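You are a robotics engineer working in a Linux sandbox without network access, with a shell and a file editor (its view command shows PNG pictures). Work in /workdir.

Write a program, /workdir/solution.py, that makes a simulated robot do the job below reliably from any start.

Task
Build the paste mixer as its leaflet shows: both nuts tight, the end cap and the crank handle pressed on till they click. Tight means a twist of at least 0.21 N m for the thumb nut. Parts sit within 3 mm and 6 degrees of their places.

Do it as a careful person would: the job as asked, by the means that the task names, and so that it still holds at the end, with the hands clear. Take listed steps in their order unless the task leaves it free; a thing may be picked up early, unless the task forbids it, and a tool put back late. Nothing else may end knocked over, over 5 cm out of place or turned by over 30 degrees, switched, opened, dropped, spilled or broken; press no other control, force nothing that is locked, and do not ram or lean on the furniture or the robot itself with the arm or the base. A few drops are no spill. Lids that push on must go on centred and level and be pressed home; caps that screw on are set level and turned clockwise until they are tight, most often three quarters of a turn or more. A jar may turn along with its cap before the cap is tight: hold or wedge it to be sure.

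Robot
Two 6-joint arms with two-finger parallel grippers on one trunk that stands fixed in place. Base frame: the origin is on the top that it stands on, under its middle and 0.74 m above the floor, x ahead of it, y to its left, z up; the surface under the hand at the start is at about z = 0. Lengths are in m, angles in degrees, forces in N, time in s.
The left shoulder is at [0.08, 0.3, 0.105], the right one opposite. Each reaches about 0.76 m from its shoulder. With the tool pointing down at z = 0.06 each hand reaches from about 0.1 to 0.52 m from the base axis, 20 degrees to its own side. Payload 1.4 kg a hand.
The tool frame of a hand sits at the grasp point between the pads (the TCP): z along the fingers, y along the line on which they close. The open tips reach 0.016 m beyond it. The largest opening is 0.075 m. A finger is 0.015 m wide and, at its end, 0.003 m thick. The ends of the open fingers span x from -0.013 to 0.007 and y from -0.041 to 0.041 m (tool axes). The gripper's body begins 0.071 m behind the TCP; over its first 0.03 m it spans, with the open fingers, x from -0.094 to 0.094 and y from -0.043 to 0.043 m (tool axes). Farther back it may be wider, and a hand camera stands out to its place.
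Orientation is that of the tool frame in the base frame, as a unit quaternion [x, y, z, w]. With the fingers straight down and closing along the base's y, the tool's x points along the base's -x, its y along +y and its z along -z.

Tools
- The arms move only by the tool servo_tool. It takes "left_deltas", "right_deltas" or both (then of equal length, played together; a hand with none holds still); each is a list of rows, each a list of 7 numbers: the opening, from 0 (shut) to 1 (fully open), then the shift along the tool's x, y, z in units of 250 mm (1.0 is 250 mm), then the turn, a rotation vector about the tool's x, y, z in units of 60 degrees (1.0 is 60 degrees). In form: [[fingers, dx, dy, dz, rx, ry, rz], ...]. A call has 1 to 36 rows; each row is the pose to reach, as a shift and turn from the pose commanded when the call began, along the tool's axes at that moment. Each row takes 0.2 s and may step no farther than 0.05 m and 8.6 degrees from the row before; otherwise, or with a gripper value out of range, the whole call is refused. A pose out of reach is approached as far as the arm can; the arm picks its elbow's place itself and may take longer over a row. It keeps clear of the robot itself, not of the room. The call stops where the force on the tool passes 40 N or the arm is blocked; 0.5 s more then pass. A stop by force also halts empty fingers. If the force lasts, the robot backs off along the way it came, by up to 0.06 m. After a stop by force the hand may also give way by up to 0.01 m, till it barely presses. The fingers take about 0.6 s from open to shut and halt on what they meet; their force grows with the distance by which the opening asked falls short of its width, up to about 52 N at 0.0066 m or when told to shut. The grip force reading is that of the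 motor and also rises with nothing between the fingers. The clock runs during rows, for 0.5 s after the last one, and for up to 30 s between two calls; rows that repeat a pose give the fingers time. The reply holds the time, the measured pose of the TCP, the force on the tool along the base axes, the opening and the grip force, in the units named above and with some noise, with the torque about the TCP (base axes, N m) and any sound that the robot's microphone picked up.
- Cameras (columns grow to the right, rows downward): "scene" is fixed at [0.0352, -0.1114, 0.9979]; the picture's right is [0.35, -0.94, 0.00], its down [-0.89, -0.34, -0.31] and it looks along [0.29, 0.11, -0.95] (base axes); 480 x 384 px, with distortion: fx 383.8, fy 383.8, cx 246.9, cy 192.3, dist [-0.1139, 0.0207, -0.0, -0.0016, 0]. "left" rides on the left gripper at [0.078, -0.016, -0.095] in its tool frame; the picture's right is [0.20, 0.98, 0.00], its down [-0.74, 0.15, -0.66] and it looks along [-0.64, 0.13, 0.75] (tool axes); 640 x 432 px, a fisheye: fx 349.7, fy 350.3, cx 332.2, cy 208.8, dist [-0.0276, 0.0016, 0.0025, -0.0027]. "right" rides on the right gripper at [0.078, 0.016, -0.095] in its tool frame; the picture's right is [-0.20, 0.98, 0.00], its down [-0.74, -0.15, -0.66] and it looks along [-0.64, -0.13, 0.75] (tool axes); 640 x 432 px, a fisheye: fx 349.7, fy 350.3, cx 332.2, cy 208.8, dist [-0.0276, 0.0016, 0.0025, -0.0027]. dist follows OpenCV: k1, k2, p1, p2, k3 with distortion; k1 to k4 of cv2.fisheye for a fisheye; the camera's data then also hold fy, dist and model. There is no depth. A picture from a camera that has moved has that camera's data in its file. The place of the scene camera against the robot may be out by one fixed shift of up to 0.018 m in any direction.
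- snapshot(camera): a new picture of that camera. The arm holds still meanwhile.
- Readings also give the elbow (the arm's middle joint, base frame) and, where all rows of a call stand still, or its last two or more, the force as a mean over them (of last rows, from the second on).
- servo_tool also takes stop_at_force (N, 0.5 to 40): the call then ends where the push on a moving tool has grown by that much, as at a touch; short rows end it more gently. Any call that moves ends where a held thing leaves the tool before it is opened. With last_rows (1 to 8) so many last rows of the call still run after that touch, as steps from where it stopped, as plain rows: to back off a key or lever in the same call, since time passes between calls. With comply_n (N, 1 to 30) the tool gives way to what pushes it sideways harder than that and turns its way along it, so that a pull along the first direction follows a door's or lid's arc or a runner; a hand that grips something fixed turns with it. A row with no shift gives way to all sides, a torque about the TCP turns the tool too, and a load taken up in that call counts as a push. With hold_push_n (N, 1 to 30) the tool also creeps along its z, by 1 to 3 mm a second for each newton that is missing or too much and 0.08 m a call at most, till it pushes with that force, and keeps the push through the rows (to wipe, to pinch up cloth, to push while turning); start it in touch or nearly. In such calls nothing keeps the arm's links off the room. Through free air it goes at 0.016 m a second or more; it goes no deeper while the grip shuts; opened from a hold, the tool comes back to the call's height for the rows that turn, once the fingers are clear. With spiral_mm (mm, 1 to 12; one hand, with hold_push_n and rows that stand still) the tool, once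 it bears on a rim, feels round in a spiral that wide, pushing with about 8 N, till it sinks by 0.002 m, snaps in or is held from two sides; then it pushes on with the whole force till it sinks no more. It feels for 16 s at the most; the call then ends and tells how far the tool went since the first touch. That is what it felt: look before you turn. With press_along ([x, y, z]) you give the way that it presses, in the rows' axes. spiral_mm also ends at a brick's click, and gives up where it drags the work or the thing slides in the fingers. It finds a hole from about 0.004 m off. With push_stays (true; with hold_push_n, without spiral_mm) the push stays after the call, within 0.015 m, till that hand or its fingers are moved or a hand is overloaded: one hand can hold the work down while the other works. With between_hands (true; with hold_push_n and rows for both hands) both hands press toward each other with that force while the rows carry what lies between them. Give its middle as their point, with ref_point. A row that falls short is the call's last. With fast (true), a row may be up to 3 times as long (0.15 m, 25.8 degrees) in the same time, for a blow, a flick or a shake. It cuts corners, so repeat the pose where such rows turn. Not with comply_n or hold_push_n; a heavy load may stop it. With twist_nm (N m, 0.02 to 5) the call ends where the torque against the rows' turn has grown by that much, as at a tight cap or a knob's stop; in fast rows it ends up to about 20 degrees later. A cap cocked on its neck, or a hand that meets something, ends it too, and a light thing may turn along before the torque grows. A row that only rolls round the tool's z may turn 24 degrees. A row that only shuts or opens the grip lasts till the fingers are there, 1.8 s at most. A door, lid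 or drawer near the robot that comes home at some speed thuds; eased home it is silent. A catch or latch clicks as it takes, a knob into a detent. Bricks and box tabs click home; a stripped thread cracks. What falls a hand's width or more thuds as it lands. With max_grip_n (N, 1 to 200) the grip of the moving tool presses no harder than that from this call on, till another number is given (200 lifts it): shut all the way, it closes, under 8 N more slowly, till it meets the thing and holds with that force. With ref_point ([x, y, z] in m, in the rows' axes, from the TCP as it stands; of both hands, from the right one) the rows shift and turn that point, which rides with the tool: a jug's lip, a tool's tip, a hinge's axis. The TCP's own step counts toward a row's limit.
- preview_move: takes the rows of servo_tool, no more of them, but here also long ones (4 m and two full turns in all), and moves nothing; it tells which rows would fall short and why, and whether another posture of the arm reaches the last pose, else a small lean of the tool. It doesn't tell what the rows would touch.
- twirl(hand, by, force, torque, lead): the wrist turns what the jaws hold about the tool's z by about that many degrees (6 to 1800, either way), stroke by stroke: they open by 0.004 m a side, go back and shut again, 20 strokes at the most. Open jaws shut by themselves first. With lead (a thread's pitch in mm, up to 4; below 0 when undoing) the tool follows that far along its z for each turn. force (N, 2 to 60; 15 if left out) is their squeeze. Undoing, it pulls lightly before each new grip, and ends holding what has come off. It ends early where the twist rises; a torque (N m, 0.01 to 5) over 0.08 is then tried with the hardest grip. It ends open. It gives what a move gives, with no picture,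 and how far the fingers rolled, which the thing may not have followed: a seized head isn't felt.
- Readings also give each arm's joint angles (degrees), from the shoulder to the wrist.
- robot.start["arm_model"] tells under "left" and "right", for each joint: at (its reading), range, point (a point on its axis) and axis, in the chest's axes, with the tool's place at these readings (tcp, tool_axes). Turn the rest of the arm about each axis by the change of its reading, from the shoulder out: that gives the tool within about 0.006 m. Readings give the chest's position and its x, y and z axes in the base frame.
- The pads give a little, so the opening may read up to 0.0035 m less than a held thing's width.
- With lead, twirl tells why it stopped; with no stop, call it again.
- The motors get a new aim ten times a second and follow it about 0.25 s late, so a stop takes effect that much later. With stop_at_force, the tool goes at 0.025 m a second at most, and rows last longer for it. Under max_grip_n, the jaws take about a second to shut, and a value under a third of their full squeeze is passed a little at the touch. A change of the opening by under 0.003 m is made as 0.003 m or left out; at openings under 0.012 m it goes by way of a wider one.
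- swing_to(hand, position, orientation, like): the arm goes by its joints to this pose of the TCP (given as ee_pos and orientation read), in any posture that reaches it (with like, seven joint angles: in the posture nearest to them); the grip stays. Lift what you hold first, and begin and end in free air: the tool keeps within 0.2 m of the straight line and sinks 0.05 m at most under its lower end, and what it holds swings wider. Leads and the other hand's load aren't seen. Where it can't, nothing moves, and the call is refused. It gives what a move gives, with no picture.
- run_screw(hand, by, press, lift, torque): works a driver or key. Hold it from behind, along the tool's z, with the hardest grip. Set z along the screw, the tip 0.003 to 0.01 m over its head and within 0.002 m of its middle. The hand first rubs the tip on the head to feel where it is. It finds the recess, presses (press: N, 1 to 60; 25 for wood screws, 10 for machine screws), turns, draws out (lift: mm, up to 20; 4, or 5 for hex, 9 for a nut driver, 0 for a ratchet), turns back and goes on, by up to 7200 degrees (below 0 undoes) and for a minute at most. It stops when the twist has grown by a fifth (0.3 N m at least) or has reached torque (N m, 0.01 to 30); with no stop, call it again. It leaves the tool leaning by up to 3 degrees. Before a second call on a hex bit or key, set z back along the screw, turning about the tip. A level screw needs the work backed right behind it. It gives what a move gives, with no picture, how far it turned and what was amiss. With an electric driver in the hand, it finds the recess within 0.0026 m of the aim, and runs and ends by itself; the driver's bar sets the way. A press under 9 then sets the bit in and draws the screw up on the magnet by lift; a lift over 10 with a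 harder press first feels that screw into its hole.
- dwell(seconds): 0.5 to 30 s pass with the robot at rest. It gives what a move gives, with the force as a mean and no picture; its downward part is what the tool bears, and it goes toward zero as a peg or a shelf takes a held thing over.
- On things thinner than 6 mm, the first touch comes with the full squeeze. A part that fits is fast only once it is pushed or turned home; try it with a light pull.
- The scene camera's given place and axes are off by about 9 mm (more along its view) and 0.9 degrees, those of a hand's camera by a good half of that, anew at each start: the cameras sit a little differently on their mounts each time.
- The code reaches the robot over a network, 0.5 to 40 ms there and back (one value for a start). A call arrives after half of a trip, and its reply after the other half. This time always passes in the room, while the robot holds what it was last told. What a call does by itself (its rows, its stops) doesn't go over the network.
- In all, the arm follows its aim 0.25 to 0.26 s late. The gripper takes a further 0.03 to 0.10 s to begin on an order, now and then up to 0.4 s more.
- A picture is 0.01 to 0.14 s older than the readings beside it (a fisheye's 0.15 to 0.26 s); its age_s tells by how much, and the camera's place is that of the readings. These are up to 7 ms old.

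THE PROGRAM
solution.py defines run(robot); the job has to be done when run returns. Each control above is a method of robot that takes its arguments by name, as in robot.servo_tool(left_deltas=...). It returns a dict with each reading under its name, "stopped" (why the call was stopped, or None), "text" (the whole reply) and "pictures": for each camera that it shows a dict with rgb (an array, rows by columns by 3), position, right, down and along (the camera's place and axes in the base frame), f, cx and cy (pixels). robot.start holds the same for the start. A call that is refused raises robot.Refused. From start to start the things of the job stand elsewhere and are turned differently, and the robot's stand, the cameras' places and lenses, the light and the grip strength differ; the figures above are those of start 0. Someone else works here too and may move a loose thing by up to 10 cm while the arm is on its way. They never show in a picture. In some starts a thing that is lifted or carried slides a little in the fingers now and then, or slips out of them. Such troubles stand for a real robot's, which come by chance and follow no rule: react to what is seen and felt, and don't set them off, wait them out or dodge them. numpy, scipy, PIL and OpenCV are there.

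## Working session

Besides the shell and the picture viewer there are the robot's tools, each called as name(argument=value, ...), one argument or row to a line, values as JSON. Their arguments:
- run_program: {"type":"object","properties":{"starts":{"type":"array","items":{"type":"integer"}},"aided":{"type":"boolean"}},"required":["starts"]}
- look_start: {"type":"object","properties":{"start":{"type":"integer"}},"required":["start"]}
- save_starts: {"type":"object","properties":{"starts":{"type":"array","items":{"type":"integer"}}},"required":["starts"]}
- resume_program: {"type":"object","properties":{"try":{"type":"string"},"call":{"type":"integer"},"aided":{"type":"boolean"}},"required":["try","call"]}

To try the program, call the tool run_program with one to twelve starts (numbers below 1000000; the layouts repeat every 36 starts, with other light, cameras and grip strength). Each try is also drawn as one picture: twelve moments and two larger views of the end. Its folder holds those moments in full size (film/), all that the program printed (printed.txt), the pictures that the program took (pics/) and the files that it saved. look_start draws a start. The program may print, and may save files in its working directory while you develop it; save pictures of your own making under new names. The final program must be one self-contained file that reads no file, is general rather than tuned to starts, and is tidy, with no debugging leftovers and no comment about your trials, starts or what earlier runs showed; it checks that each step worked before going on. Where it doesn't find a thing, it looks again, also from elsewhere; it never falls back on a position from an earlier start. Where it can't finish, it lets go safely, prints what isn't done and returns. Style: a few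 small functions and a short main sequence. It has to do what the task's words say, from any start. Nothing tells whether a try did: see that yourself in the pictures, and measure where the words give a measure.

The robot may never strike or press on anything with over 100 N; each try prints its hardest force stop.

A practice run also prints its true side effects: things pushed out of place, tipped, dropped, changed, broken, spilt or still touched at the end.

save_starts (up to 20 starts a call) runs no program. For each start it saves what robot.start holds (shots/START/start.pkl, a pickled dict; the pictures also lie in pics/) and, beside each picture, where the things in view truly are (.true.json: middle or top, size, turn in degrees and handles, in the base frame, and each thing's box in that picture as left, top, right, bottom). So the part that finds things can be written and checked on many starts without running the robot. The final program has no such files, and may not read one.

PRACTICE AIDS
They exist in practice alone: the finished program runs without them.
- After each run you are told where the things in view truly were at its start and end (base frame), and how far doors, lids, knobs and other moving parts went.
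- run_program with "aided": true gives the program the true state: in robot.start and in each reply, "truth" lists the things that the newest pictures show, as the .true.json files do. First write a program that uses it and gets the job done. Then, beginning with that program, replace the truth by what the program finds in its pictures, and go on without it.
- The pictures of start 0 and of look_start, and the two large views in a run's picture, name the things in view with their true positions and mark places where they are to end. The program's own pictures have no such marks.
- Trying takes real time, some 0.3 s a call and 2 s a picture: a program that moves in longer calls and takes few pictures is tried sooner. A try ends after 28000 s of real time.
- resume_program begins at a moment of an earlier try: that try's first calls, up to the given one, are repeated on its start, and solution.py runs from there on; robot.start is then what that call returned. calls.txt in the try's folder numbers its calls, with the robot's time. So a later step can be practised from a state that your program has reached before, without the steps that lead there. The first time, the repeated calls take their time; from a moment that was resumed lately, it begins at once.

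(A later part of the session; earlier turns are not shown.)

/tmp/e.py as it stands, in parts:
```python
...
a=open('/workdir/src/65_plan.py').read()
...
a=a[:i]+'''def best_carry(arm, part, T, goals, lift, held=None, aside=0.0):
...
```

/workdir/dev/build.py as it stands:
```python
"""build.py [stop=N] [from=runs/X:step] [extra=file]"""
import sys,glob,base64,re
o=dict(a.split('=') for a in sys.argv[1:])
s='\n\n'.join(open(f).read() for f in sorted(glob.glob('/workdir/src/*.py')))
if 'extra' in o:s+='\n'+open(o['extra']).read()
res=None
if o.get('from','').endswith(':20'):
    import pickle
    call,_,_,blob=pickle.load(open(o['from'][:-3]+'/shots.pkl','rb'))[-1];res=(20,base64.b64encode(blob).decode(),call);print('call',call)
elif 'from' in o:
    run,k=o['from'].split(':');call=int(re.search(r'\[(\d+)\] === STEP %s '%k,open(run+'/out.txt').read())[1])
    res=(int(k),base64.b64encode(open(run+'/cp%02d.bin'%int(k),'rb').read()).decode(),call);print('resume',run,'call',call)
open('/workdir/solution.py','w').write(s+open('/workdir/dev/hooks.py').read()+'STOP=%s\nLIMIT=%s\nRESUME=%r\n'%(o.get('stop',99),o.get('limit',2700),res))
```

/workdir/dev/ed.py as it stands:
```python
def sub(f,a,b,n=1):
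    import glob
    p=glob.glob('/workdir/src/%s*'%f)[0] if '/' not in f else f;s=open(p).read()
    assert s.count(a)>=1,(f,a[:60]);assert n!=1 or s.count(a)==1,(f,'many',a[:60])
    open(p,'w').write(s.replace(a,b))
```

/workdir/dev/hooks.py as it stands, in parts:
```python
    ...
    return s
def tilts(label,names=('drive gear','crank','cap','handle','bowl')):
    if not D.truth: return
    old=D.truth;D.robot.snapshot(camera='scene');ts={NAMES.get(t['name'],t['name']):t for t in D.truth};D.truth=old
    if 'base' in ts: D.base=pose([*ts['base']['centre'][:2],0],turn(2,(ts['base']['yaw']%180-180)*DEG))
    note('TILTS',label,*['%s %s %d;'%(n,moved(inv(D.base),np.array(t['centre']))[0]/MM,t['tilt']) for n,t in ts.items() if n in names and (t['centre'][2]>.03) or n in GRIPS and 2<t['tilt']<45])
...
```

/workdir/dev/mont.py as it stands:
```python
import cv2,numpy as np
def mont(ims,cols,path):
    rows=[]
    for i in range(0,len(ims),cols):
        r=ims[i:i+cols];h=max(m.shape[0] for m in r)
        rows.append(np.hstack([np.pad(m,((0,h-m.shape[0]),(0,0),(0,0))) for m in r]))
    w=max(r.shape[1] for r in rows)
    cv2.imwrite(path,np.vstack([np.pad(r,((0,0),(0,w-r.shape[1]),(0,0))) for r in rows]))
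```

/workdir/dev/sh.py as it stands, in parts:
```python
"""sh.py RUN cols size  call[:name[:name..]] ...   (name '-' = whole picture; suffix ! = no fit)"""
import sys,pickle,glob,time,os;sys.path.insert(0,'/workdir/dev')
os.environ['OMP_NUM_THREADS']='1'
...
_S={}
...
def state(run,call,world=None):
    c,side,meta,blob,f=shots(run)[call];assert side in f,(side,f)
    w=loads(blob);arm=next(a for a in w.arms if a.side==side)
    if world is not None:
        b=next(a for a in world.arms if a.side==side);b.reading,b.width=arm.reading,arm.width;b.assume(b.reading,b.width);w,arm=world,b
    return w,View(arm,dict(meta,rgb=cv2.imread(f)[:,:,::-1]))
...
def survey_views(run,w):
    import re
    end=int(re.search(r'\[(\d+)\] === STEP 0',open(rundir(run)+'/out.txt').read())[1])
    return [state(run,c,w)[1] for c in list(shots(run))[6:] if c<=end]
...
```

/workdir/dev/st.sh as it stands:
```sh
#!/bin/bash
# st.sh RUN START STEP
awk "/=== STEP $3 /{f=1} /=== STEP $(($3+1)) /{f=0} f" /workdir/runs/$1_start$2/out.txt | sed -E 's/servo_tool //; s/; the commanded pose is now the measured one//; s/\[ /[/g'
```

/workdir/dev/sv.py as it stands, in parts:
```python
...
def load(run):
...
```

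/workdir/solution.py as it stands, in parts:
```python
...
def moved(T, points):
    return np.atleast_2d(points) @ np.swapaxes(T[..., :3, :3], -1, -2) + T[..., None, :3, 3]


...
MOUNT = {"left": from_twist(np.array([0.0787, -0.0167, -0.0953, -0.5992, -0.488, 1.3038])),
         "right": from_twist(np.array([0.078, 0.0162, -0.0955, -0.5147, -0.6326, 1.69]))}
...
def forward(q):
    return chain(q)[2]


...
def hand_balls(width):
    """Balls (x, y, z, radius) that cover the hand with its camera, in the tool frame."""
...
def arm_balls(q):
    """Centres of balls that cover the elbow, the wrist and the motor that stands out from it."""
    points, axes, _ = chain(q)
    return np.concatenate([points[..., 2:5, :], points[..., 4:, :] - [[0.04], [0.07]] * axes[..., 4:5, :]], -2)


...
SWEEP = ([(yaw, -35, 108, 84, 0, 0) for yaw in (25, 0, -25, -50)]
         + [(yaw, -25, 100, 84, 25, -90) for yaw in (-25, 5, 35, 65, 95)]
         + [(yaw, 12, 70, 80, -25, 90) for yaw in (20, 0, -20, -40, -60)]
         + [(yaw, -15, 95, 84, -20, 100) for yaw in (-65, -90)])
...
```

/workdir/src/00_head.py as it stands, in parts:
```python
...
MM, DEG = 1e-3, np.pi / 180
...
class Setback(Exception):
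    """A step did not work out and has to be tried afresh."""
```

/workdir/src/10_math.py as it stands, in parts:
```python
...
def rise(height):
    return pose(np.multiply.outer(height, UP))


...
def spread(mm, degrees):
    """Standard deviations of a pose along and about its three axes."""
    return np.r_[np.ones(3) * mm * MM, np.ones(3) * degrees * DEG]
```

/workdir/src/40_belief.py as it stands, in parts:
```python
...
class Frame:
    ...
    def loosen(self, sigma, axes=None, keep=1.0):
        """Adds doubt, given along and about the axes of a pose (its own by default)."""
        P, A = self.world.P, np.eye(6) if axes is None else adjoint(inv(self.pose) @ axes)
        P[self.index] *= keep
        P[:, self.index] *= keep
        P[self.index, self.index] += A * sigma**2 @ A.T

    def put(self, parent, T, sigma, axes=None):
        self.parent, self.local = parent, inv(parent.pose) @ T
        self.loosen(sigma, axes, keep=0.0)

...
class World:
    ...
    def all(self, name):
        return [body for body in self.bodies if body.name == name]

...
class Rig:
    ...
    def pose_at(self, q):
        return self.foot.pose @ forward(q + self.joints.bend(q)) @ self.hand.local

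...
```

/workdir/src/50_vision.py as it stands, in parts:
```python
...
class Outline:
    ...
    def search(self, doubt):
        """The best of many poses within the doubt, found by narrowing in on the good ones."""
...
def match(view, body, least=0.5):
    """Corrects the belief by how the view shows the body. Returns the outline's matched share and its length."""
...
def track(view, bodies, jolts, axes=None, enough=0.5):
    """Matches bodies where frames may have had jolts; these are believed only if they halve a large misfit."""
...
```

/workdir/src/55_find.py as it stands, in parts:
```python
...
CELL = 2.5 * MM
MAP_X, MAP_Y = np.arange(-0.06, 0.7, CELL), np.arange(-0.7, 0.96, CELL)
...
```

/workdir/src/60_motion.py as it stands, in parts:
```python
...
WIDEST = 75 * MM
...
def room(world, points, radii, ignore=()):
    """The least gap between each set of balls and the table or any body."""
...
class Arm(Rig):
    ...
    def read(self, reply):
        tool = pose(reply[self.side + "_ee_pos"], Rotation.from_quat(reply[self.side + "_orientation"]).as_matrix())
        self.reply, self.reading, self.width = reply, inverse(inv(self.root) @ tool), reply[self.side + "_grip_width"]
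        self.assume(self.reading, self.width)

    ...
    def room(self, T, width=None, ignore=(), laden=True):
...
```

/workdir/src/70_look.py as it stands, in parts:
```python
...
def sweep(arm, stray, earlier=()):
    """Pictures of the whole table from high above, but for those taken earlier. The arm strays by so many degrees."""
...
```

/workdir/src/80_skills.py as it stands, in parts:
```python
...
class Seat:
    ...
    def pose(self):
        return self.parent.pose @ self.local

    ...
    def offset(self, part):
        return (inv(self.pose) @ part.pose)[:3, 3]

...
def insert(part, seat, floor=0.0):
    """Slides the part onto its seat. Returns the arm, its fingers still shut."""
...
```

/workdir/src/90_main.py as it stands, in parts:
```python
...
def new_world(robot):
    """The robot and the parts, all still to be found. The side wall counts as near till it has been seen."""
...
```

```bash
cd /workdir && cat > dev/capx.py <<'E'
import sys,re;sys.path.insert(0,'/workdir/dev')
from sh import *
import sh
sh.note=lambda *a:None
E=[]
for run in sorted(glob.glob('/workdir/runs/04[35]_*')):
    t=open(run+'/out.txt').read();t=t[t.index('=== STEP 16'):]
    cf=int(re.search(r'\[(\d+)\] FITTED cap',t)[1]);t0=t[:t.index('FITTED cap')]
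    cs=[int(c) for c in re.findall(r'\[(\d+)\] parent',t0)][-2:]
    w,v=state(run,cs[0]);out=[]
    crank,drive,cap=(w.all(n)[0] for n in('crank','drive gear','cap'))
    def look_(v):
        for b in w.framework:match(v,b)
    res=[]
    for which in (0,1):
        w,v=state(run,cs[0]);crank,drive,cap=(w.all(n)[0] for n in('crank','drive gear','cap'));b=(drive,crank)[which];z=(.059,.010)[which]
        for c in cs:
            v=state(run,c,w)[1];look_(v);b.loosen(spread([.3,.3,0],.3));s=track(v,[b],{b:spread([1.5,1.5,.3],[2,2,4])})
        hub=b.pose@rise(z)
        v=state(run,cf,w)[1];look_(v);cap.put(b,b.pose@rise(z+.002),spread([2,2,.3],[.5,.5,0]));s2=match(v,cap)[0]
        off=(inv(b.pose@rise(z))@cap.pose)[:3,3]/MM
        b.loosen(spread([.3,.3,0],.3));s3=track(v,[b],{b:spread([1.5,1.5,.3],[2,2,4])})
        res+=['%.2f %.2f'%(s,s2),off[:2]];E.append(norm(off[:2]))
    print(run[-12:],*res,flush=True);sh._S.clear()
print(np.reshape(E,(-1,2)).mean(0),np.reshape(E,(-1,2)).max(0))
E
python3 dev/capx.py
```

```text
043_start128 0.78 0.98 [-0.26 -0.46] 0.93 0.98 [-0.56  0.1 ]
043_start184 0.66 1.00 [-1.32  0.5 ] 0.89 0.95 [-2.39 -0.24]
043_start193 0.75 1.00 [-0.65  0.15] 0.87 1.00 [-1.49 -0.15]
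043_start195 0.78 1.00 [-0.32  0.91] 0.90 1.00 [0.14 0.67]
043_start198 0.58 0.96 [-2.85  0.19] 0.69 0.99 [-2.51  0.7 ]
043_start199 0.56 1.00 [-1.87  0.12] 0.91 1.00 [-1.33 -0.03]
043_start221 0.56 0.91 [1.18 0.51] 0.81 0.90 [0.44 0.2 ]
043_start224 0.88 1.00 [-1.15  0.14] 0.84 0.97 [-1.23  0.1 ]
043_start226 0.68 0.97 [-2.38  0.04] 0.62 0.98 [-2.17 -0.05]
043_start227 0.77 0.95 [-1.7  0.3] 0.87 0.95 [-2.48 -0.04]
043_start234 0.64 1.00 [-3.72 -0.35] 0.53 1.00 [-3.89  0.54]
043_start254 0.90 1.00 [-0.06 -0.29] 0.97 1.00 [-0.85 -0.55]
045_start129 0.89 1.00 [-1.16 -0.01] 0.82 0.93 [-1.38  0.22]
045_start130 0.78 1.00 [0.43 0.58] 0.87 0.98 [-0.22  0.19]
045_start131 0.88 1.00 [-0.82  0.66] 0.80 1.00 [-0.99  0.48]
045_start144 0.51 0.89 [ 1.11 -0.13] 0.65 0.86 [ 0.73 -0.22]
045_start145 0.70 0.94 [0.6 0.4] 0.81 0.92 [-0.8   0.13]
045_start147 0.85 1.00 [-1.34  0.38] 0.84 0.93 [-1.16  0.11]
045_start153 0.75 1.00 [-1.8  -0.28] 0.84 1.00 [-2.17 -0.25]
045_start158 0.82 1.00 [-1.37  0.2 ] 0.87 0.95 [-1.55  0.54]
045_start160 0.76 1.00 [-0.71  0.67] 0.87 0.96 [-0.71  0.61]
045_start180 0.66 0.98 [-1.27 -0.47] 0.50 0.94 [-1.66  0.18]
045_start222 0.23 0.69 [-1.9  -0.06] 0.80 0.65 [-1.98  1.02]
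045_start237 0.85 1.00 [-0.2   0.51] 0.89 1.00 [-0.5   0.61]
[1.38 1.47] [3.74 3.93]
```

```bash
cd /workdir && python3 - <<'E'
import sys;sys.path.insert(0,'.')
from solution import *
np.set_printoptions(precision=2,suppress=True,legacy='1.25')
root=pose([.06,.3,.105])
def info(q):
    q=np.radians(q);b=hand_balls(.028)
    h=(moved(root@forward(q),b[:,:3])[:,1]+b[:,3]).max();a=moved(root,arm_balls(q))[:,1]+np.r_[.06,[.042]*4]
    C=root@forward(q)@MOUNT['left'];o=[]
    for d in ([0,-.27,1],[0,-.62,1],[0,.1,1],[-1,-.3,1],[1,-.3,1]):
        d=C[:3,:3]@d;o.append((C[:3,3]-d*C[2,3]/d[2])[:2])
    return round(max(h,a.max()),3),'lowest %.2f'%(moved(root@forward(q),b[:,:3])[:,2]-b[:,3]).min(),C[:3,3],*o
for q in SWEEP+[(0,-25,100,84,-15,-90),(-10,-25,100,84,-25,-90),(-15,12,70,80,-25,-90),(-15,-15,95,84,-25,-60),(-10,-25,100,84,-25,-45)]:print(q,*info(q))
E
```

```text
(25, -35, 108, 84, 0, 0) 0.434 lowest 0.19 [0.09 0.3  0.27] [0.35 0.46] [0.24 0.38] [0.69 0.7 ] [0.62 0.12] [0.12 0.71]
(0, -35, 108, 84, 0, 0) 0.36 lowest 0.19 [0.09 0.28 0.27] [0.39 0.32] [0.26 0.29] [0.79 0.4 ] [ 0.49 -0.1 ] [0.28 0.65]
(-25, -35, 108, 84, 0, 0) 0.416 lowest 0.19 [0.08 0.27 0.27] [0.37 0.18] [0.24 0.21] [0.77 0.08] [ 0.28 -0.24] [0.41 0.52]
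(-50, -35, 108, 84, 0, 0) 0.461 lowest 0.19 [0.07 0.27 0.27] [0.29 0.06] [0.18 0.14] [ 0.61 -0.2 ] [ 0.03 -0.29] [0.47 0.35]
(-25, -25, 100, 84, 25, -90) 0.399 lowest 0.25 [0.16 0.1  0.39] [0.26 0.05] [ 0.23 -0.07] [0.3 0.2] [ 0.8 -0.1] [-0.05  0.13]
(5, -25, 100, 84, 25, -90) 0.361 lowest 0.25 [0.25 0.17 0.39] [0.36 0.19] [0.39 0.07] [0.32 0.33] [0.9  0.32] [0.05 0.09]
(35, -25, 100, 84, 25, -90) 0.469 lowest 0.25 [0.29 0.29 0.39] [0.37 0.35] [0.46 0.27] [0.27 0.46] [0.78 0.74] [0.16 0.12]
(65, -25, 100, 84, 25, -90) 0.543 lowest 0.25 [0.26 0.4  0.39] [0.31 0.5 ] [0.43 0.47] [0.16 0.54] [0.46 1.04] [0.23 0.19]
(95, -25, 100, 84, 25, -90) 0.563 lowest 0.25 [0.19 0.49 0.39] [0.17 0.6 ] [0.29 0.63] [0.03 0.56] [0.04 1.14] [0.27 0.29]
(20, 12, 70, 80, -25, 90) 0.576 lowest 0.24 [0.31 0.54 0.37] [0.46 0.59] [0.4  0.69] [0.54 0.46] [0.2  0.45] [1.05 0.95]
(0, 12, 70, 80, -25, 90) 0.467 lowest 0.24 [0.38 0.44 0.37] [0.54 0.44] [0.51 0.55] [0.57 0.28] [0.24 0.4 ] [1.22 0.57]
(-20, 12, 70, 80, -25, 90) 0.348 lowest 0.24 [0.41 0.32 0.37] [0.56 0.27] [0.57 0.38] [0.53 0.11] [0.26 0.33] [1.24 0.16]
(-40, 12, 70, 80, -25, 90) 0.312 lowest 0.24 [0.4  0.2  0.37] [0.51 0.1 ] [0.57 0.2 ] [ 0.44 -0.04] [0.26 0.26] [ 1.12 -0.23]
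(-60, 12, 70, 80, -25, 90) 0.295 lowest 0.24 [0.34 0.09 0.37] [ 0.42 -0.04] [0.51 0.03] [ 0.3  -0.15] [0.23 0.19] [ 0.87 -0.57]
(-65, -15, 95, 84, -20, 100) 0.404 lowest 0.24 [0.28 0.17 0.37] [0.29 0.05] [0.39 0.1 ] [ 0.15 -0.02] [0.17 0.32] [ 0.53 -0.44]
(-90, -15, 95, 84, -20, 100) 0.408 lowest 0.24 [0.2  0.09 0.37] [ 0.16 -0.03] [ 0.27 -0.02] [ 0.01 -0.03] [0.17 0.27] [ 0.17 -0.56]
(0, -25, 100, 84, -15, -90) 0.387 lowest 0.21 [0.27 0.2  0.31] [0.35 0.47] [0.37 0.35] [0.29 0.74] [1.15 0.88] [0.09 0.32]
(-10, -25, 100, 84, -25, -90) 0.376 lowest 0.22 [0.26 0.18 0.29] [0.39 0.53] [0.39 0.37] [0.37 0.96] [1.73 1.13] [0.09 0.37]
(-15, 12, 70, 80, -25, -90) 0.341 lowest 0.20 [0.41 0.12 0.28] [0.55 0.44] [0.54 0.29] [0.57 0.86] [1.61 0.76] [0.25 0.33]
(-15, -15, 95, 84, -25, -60) 0.373 lowest 0.21 [0.22 0.18 0.27] [0.45 0.48] [0.36 0.34] [0.79 1.04] [0.96 0.26] [0.11 0.6 ]
(-10, -25, 100, 84, -25, -45) 0.377 lowest 0.21 [0.17 0.22 0.27] [0.47 0.54] [0.34 0.39] [1.06 1.24] [0.91 0.22] [0.1  0.74]
```

```bash
cd /workdir && python3 - <<'E'
import sys; sys.path.insert(0,'dev')
from ed import sub
sub('70','''         + [(yaw, -25, 100, 84, 25, -90)''','''         + [(-10, -25, 100, 84, -25, roll) for roll in (-45, -90)]
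         + [(yaw, -25, 100, 84, 25, -90)''')
sub('70','''    views += sweep(world.arms[0], 0, views)
''','''    for view in sweep(world.arms[0], 0, views):
        match(view, base)
        views.append(view)
''')
sub('90','pose([0.3, 0.5, 0])','pose([0.3, 0.42, 0])')
sub('55','np.arange(-0.7, 0.96, CELL)','np.arange(-0.8, 1.1, CELL)')
sub('60','''        goal = np.radians([25, -40, 112, 84, 0, 0]) * self.mirror
        if norm''','''        """Draws the arm back, and outward as far as the wall allows."""
        goals = np.radians([[yaw, -40, 112, 84, 0, 0] for yaw in (25, 10)]) * self.mirror
        goal = goals[self.room(self.pose_at(goals), WIDEST).argmax()]
        if norm''')
E
python3 - <<'E'
import sys;sys.path.insert(0,'/workdir/dev')
from sh import *
print(len(MAP_Y),len(MAP_X))
class R: start=pickle.load(open('/workdir/shots/0/start.pkl','rb'))
w=new_world(R)
for wall in (.42,.52):
  w.wall.local[1,3]=wall
  for a in w.arms:
    goals = np.radians([[yaw, -40, 112, 84, 0, 0] for yaw in (25, 10)]) * a.mirror
    print(a.room(a.pose_at(goals),WIDEST)/MM,a.room(a.pose_at(np.radians(SWEEP)*a.mirror),.02)/MM)
E
for n in 0 4 5 7 8 10 13 15 16 17; do echo -n "step $n: "; for d in runs/04[35]_* runs/03[4-7]_*; do awk "/=== STEP $n /{f=1} /=== STEP $((n+1)) /{f=0} f" $d/out.txt 2>/dev/null| grep -B1 FITTED | grep sunk | sed 's/.*sunk \[ *//; s/\].*//' ; done | awk '{printf "%.1f\n", sqrt($1*$1+$2*$2)}' | sort -rn | head -8 | tr '\n' ' '; echo; done
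```

```text
760 304
[-6.34 20.  ] [ -14.05   20.      4.74  -40.39   20.     20.     20.     20.    -51.14 -124.29 -144.86 -157.86  -48.14   20.     20.     20.     16.49   -9.92]
[20. 20.] [20.   20.   20.   20.   20.   20.   20.   20.   20.   20.   20.   20.   20.   20.   20.   20.   20.   -9.92]
[20. 20.] [ 20.    20.    20.    20.    20.    20.    20.    20.    20.   -22.39 -44.29 -57.29  20.    20.    20.    20.    20.    -9.92]
[20. 20.] [20.   20.   20.   20.   20.   20.   20.   20.   20.   20.   20.   20.   20.   20.   20.   20.   20.   -9.92]
step 0: 3.4 3.4 3.3 2.8 2.5 2.3 2.1 2.1 
step 4: 1.8 1.7 1.6 1.6 1.5 1.5 1.3 1.2 
step 5: 
step 7: 
step 8: 
step 10: 1.7 1.4 1.4 1.2 1.2 1.2 1.1 1.0 
step 13: 2.6 1.8 1.5 1.5 1.3 1.2 1.2 1.0 
step 15: 2.0 1.9 1.6 1.5 1.5 1.5 1.4 1.4 
step 16: 11.6 3.3 3.1 3.1 2.9 2.9 2.5 2.5 
step 17: 3.8 3.6 3.3 3.2 3.2 2.8 2.5 2.5 
```

```bash
cd /workdir && for n in 1 3 5 6 7 8 9 12; do echo -n "step $n: "; for d in runs/04[35]_* runs/03[4-7]_*; do awk "/=== STEP $n /{f=1} /=== STEP $((n+1)) /{f=0} f" $d/out.txt 2>/dev/null| grep -E "sunk|FITTED" | grep -B1 FITTED | grep sunk | sed 's/.*sunk \[ *//; s/\].*//' ; done | awk '{printf "%.1f\n", sqrt($1*$1+$2*$2)}' | sort -rn | head -8 | tr '\n' ' '; echo; done; for d in runs/04[35]_* runs/03[4-7]_*; do awk "/=== STEP 16 /{f=1} /=== STEP 17 /{f=0} f" $d/out.txt | grep -E "sunk \[ *-?(1[0-9]|[6-9])\.|sunk \[ *[-0-9.]+ +-?(1[0-9]|[6-9])\." | sed "s|^|$d |"; done
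python3 - <<'E'
import sys;sys.path.insert(0,'/workdir/dev')
from sh import *
class R: start=pickle.load(open('/workdir/shots/0/start.pkl','rb'))
w=new_world(R)
for a in w.arms: print(a.room(a.pose_at(np.radians([(y,-15,95,84,-20,100) for y in (-65,-70,-75,-80,-85)])*a.mirror),.02)/MM)
E
```

```text
step 1: 3.5 3.0 2.9 2.8 2.4 2.4 2.2 2.2 
step 3: 1.7 1.7 1.6 1.6 1.4 1.4 1.3 1.3 
step 5: 4.8 3.8 3.7 3.5 3.5 3.5 3.4 3.4 
step 6: 5.1 4.4 4.3 4.2 3.6 3.6 3.6 3.5 
step 7: 2.5 1.8 1.4 1.3 1.3 1.2 1.2 1.1 
step 8: 2.3 1.9 1.5 1.5 1.5 1.4 1.4 1.3 
step 9: 2.8 2.6 2.2 2.0 1.8 1.7 1.6 1.6 
step 12: 2.2 2.1 2.0 2.0 2.0 1.8 1.6 1.6 
runs/036_start85 [1279] sunk [ 3.4 -11.1 1.5] twist 0 [1.9, -1.1, 3.6] | -
[16.49 14.87 13.6  12.69 12.14]
[20.  20.  20.  20.  14.3]
```

```bash
cd /workdir && python3 - <<'E'
import sys; sys.path.insert(0,'dev')
from ed import sub
sub('70','[(yaw, -15, 95, 84, -20, 100) for yaw in (-65, -90)])','[(-65, -15, 95, 84, -20, 100)])')
sub('80','''            raise
    return arm
''','''            raise
    if norm(seat.offset(part)[:2]) > 7 * MM:
        raise Setback("the %s has gone down beside its place" % part.name)
    return arm
''')
sub('80','''    if norm(seat.offset(part)) > floor + 8 * MM:''','''    if norm(seat.offset(part)[:2]) > 8 * MM or norm(seat.offset(part)) > floor + 8 * MM:''')
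E
dev/st.sh 036 85 16 | cut -c1-150 | head -50; python3 dev/build.py limit=5200
```

```text
[1156] === STEP 16 cap t 1279 real 1792 cpu 92
[1156] plan cap left cost 8.9 stop 19 tilt 27 aside 16
[1160] seen 1.00
[1163] seen 1.00
[1169] gripped cap width 16.9 off [0.3 -0.3 -0.7] | -
[1172] held 0.99 [1. 0.2 -0.8 -0. -0.8 -0. ] w 16.9 mixer 0.97 | -
[1183] plan cap left cost 1.5 2 tilt 21 aside 0
[1187] seen 1.00
[1190] seen 1.00
[1195] gripped cap width 16.9 off [-0.4 0.4 -2. ] | -
[1198] held 0.97 [0. 0.1 -0.2 -0.1 -0.5 -0. ] w 16.9 mixer 1.00 | -
[1203] !! TESTDROP cap at [287.6 -119.3 85.7]
[1203] SETBACK slip
[1213] locate cap 0.92 (array([278.2, -130.4, 0. ]), False)
[1222] locate cap 0.91 (array([279.2, -131.5, 0. ]), False)
[1222] FOUND cap True [361.3 -72.9 7.2] | err [1.3 0.1 0.2] tilt 0/180
[1222] plan cap left cost 1.5 2 tilt 16 aside 0
[1227] seen 1.00
[1230] seen 1.00
[1236] gripped cap width 16.7 off [-0.7 0.9 -1.3] | err [2.3 -0.6 0.1] tilt 0/180
[1239] held 0.97 [0.3 0.3 -0.5 0.2 -0.2 -0. ] w 16.7 mixer 1.00 | err [1. 1.5 0.7] tilt 0/179
[1243] held 0.69 [0.2 0. -0.2 0.2 -0.3 -0.1] w 16.7 mixer 0.63 | -
[1243] parent 0.71 [60.7 -0. 13.9 -0. 1.7 0.1] | err [0.9 0.3 -0.1] tilt 2/2 dyaw -1
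[1248] held 0.80 [0.2 0. -0.2 0.2 -0.2 -0.1] w 16.7 mixer 0.68 | -
[1248] parent 0.83 [60.7 -0.2 13.9 -0. 1.6 0.2] | err [0.7 0.2 -0.1] tilt 2/2 dyaw -1
[1249] lined up [0.5 0. 12.6]
[1250] sunk [0.5 0.2 11.1] twist 0 [0.9, -1.0, 5.1] | -
[1251] rub [2.1 2.2 10.7 -0. -0.6 0.1]
[1252] rub [-1.7 -2.7 11. -0.8 0.5 -0.1]
[1253] rub [2.8 1.1 10.7 0.1 -0.3 -0.1]
[1254] rub [-1.2 2.2 10.9 0. 0.4 -0.3]
[1255] rub [6.1 -3.7 10.7 -1.1 -1. 0.1]
[1256] rub [1. 1.4 11.1 -0.3 0.1 0. ]
[1257] rub [2.6 -7.1 11. -1.5 -0.3 0.2]
[1258] rub [2.1 0.2 11.4 -0.5 -0.4 0.3]
[1259] rub [-2.3 -2. 11.3 -0.6 0.6 -0. ]
[1260] rub [4.7 -1.2 10.8 -0.4 -0.7 0.1]
[1263] held 0.71 [0.1 0. -0.2 0.1 -0.7 -0. ] w 16.7 mixer 0.64 | -
[1263] parent 0.64 [60.6 -0.1 13.9 -0. 1.6 0.3] | err [0.7 0.2 0.9] tilt 2/0 dyaw 0
[1269] sunk [0.6 -1.6 10.8] twist 0 [0.6, 0.5, 5.2] | -
[1270] rub [2.5 0.9 10.9 0.2 -0.5 0.5]
[1271] rub [-0.5 -2.6 10.8 -0.4 0.1 0.1]
[1272] rub [1.6 -0.7 10.5 0. -0.6 0.1]
[1273] rub [-0.6 0.4 10.7 0.3 0.3 0.4]
[1274] rub [4.9 -7.2 11. -1.3 -1.2 0.4]
[1275] rub [0.2 -1.7 11.3 -0.2 -0.2 0.3]
[1276] rub [2.4 -11.8 9.4 -1.7 -0.5 0.5]
[1277] rub [2.8 -5.8 7. -0.6 -0.6 0.4]
[1279] sunk [3.4 -11.1 1.5] twist 0 [1.9, -1.1, 3.6] | -
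[1292] FITTED cap 0.00 [3.8 -12.6 1.6 -2.6 -1.2 0.2] | -
```

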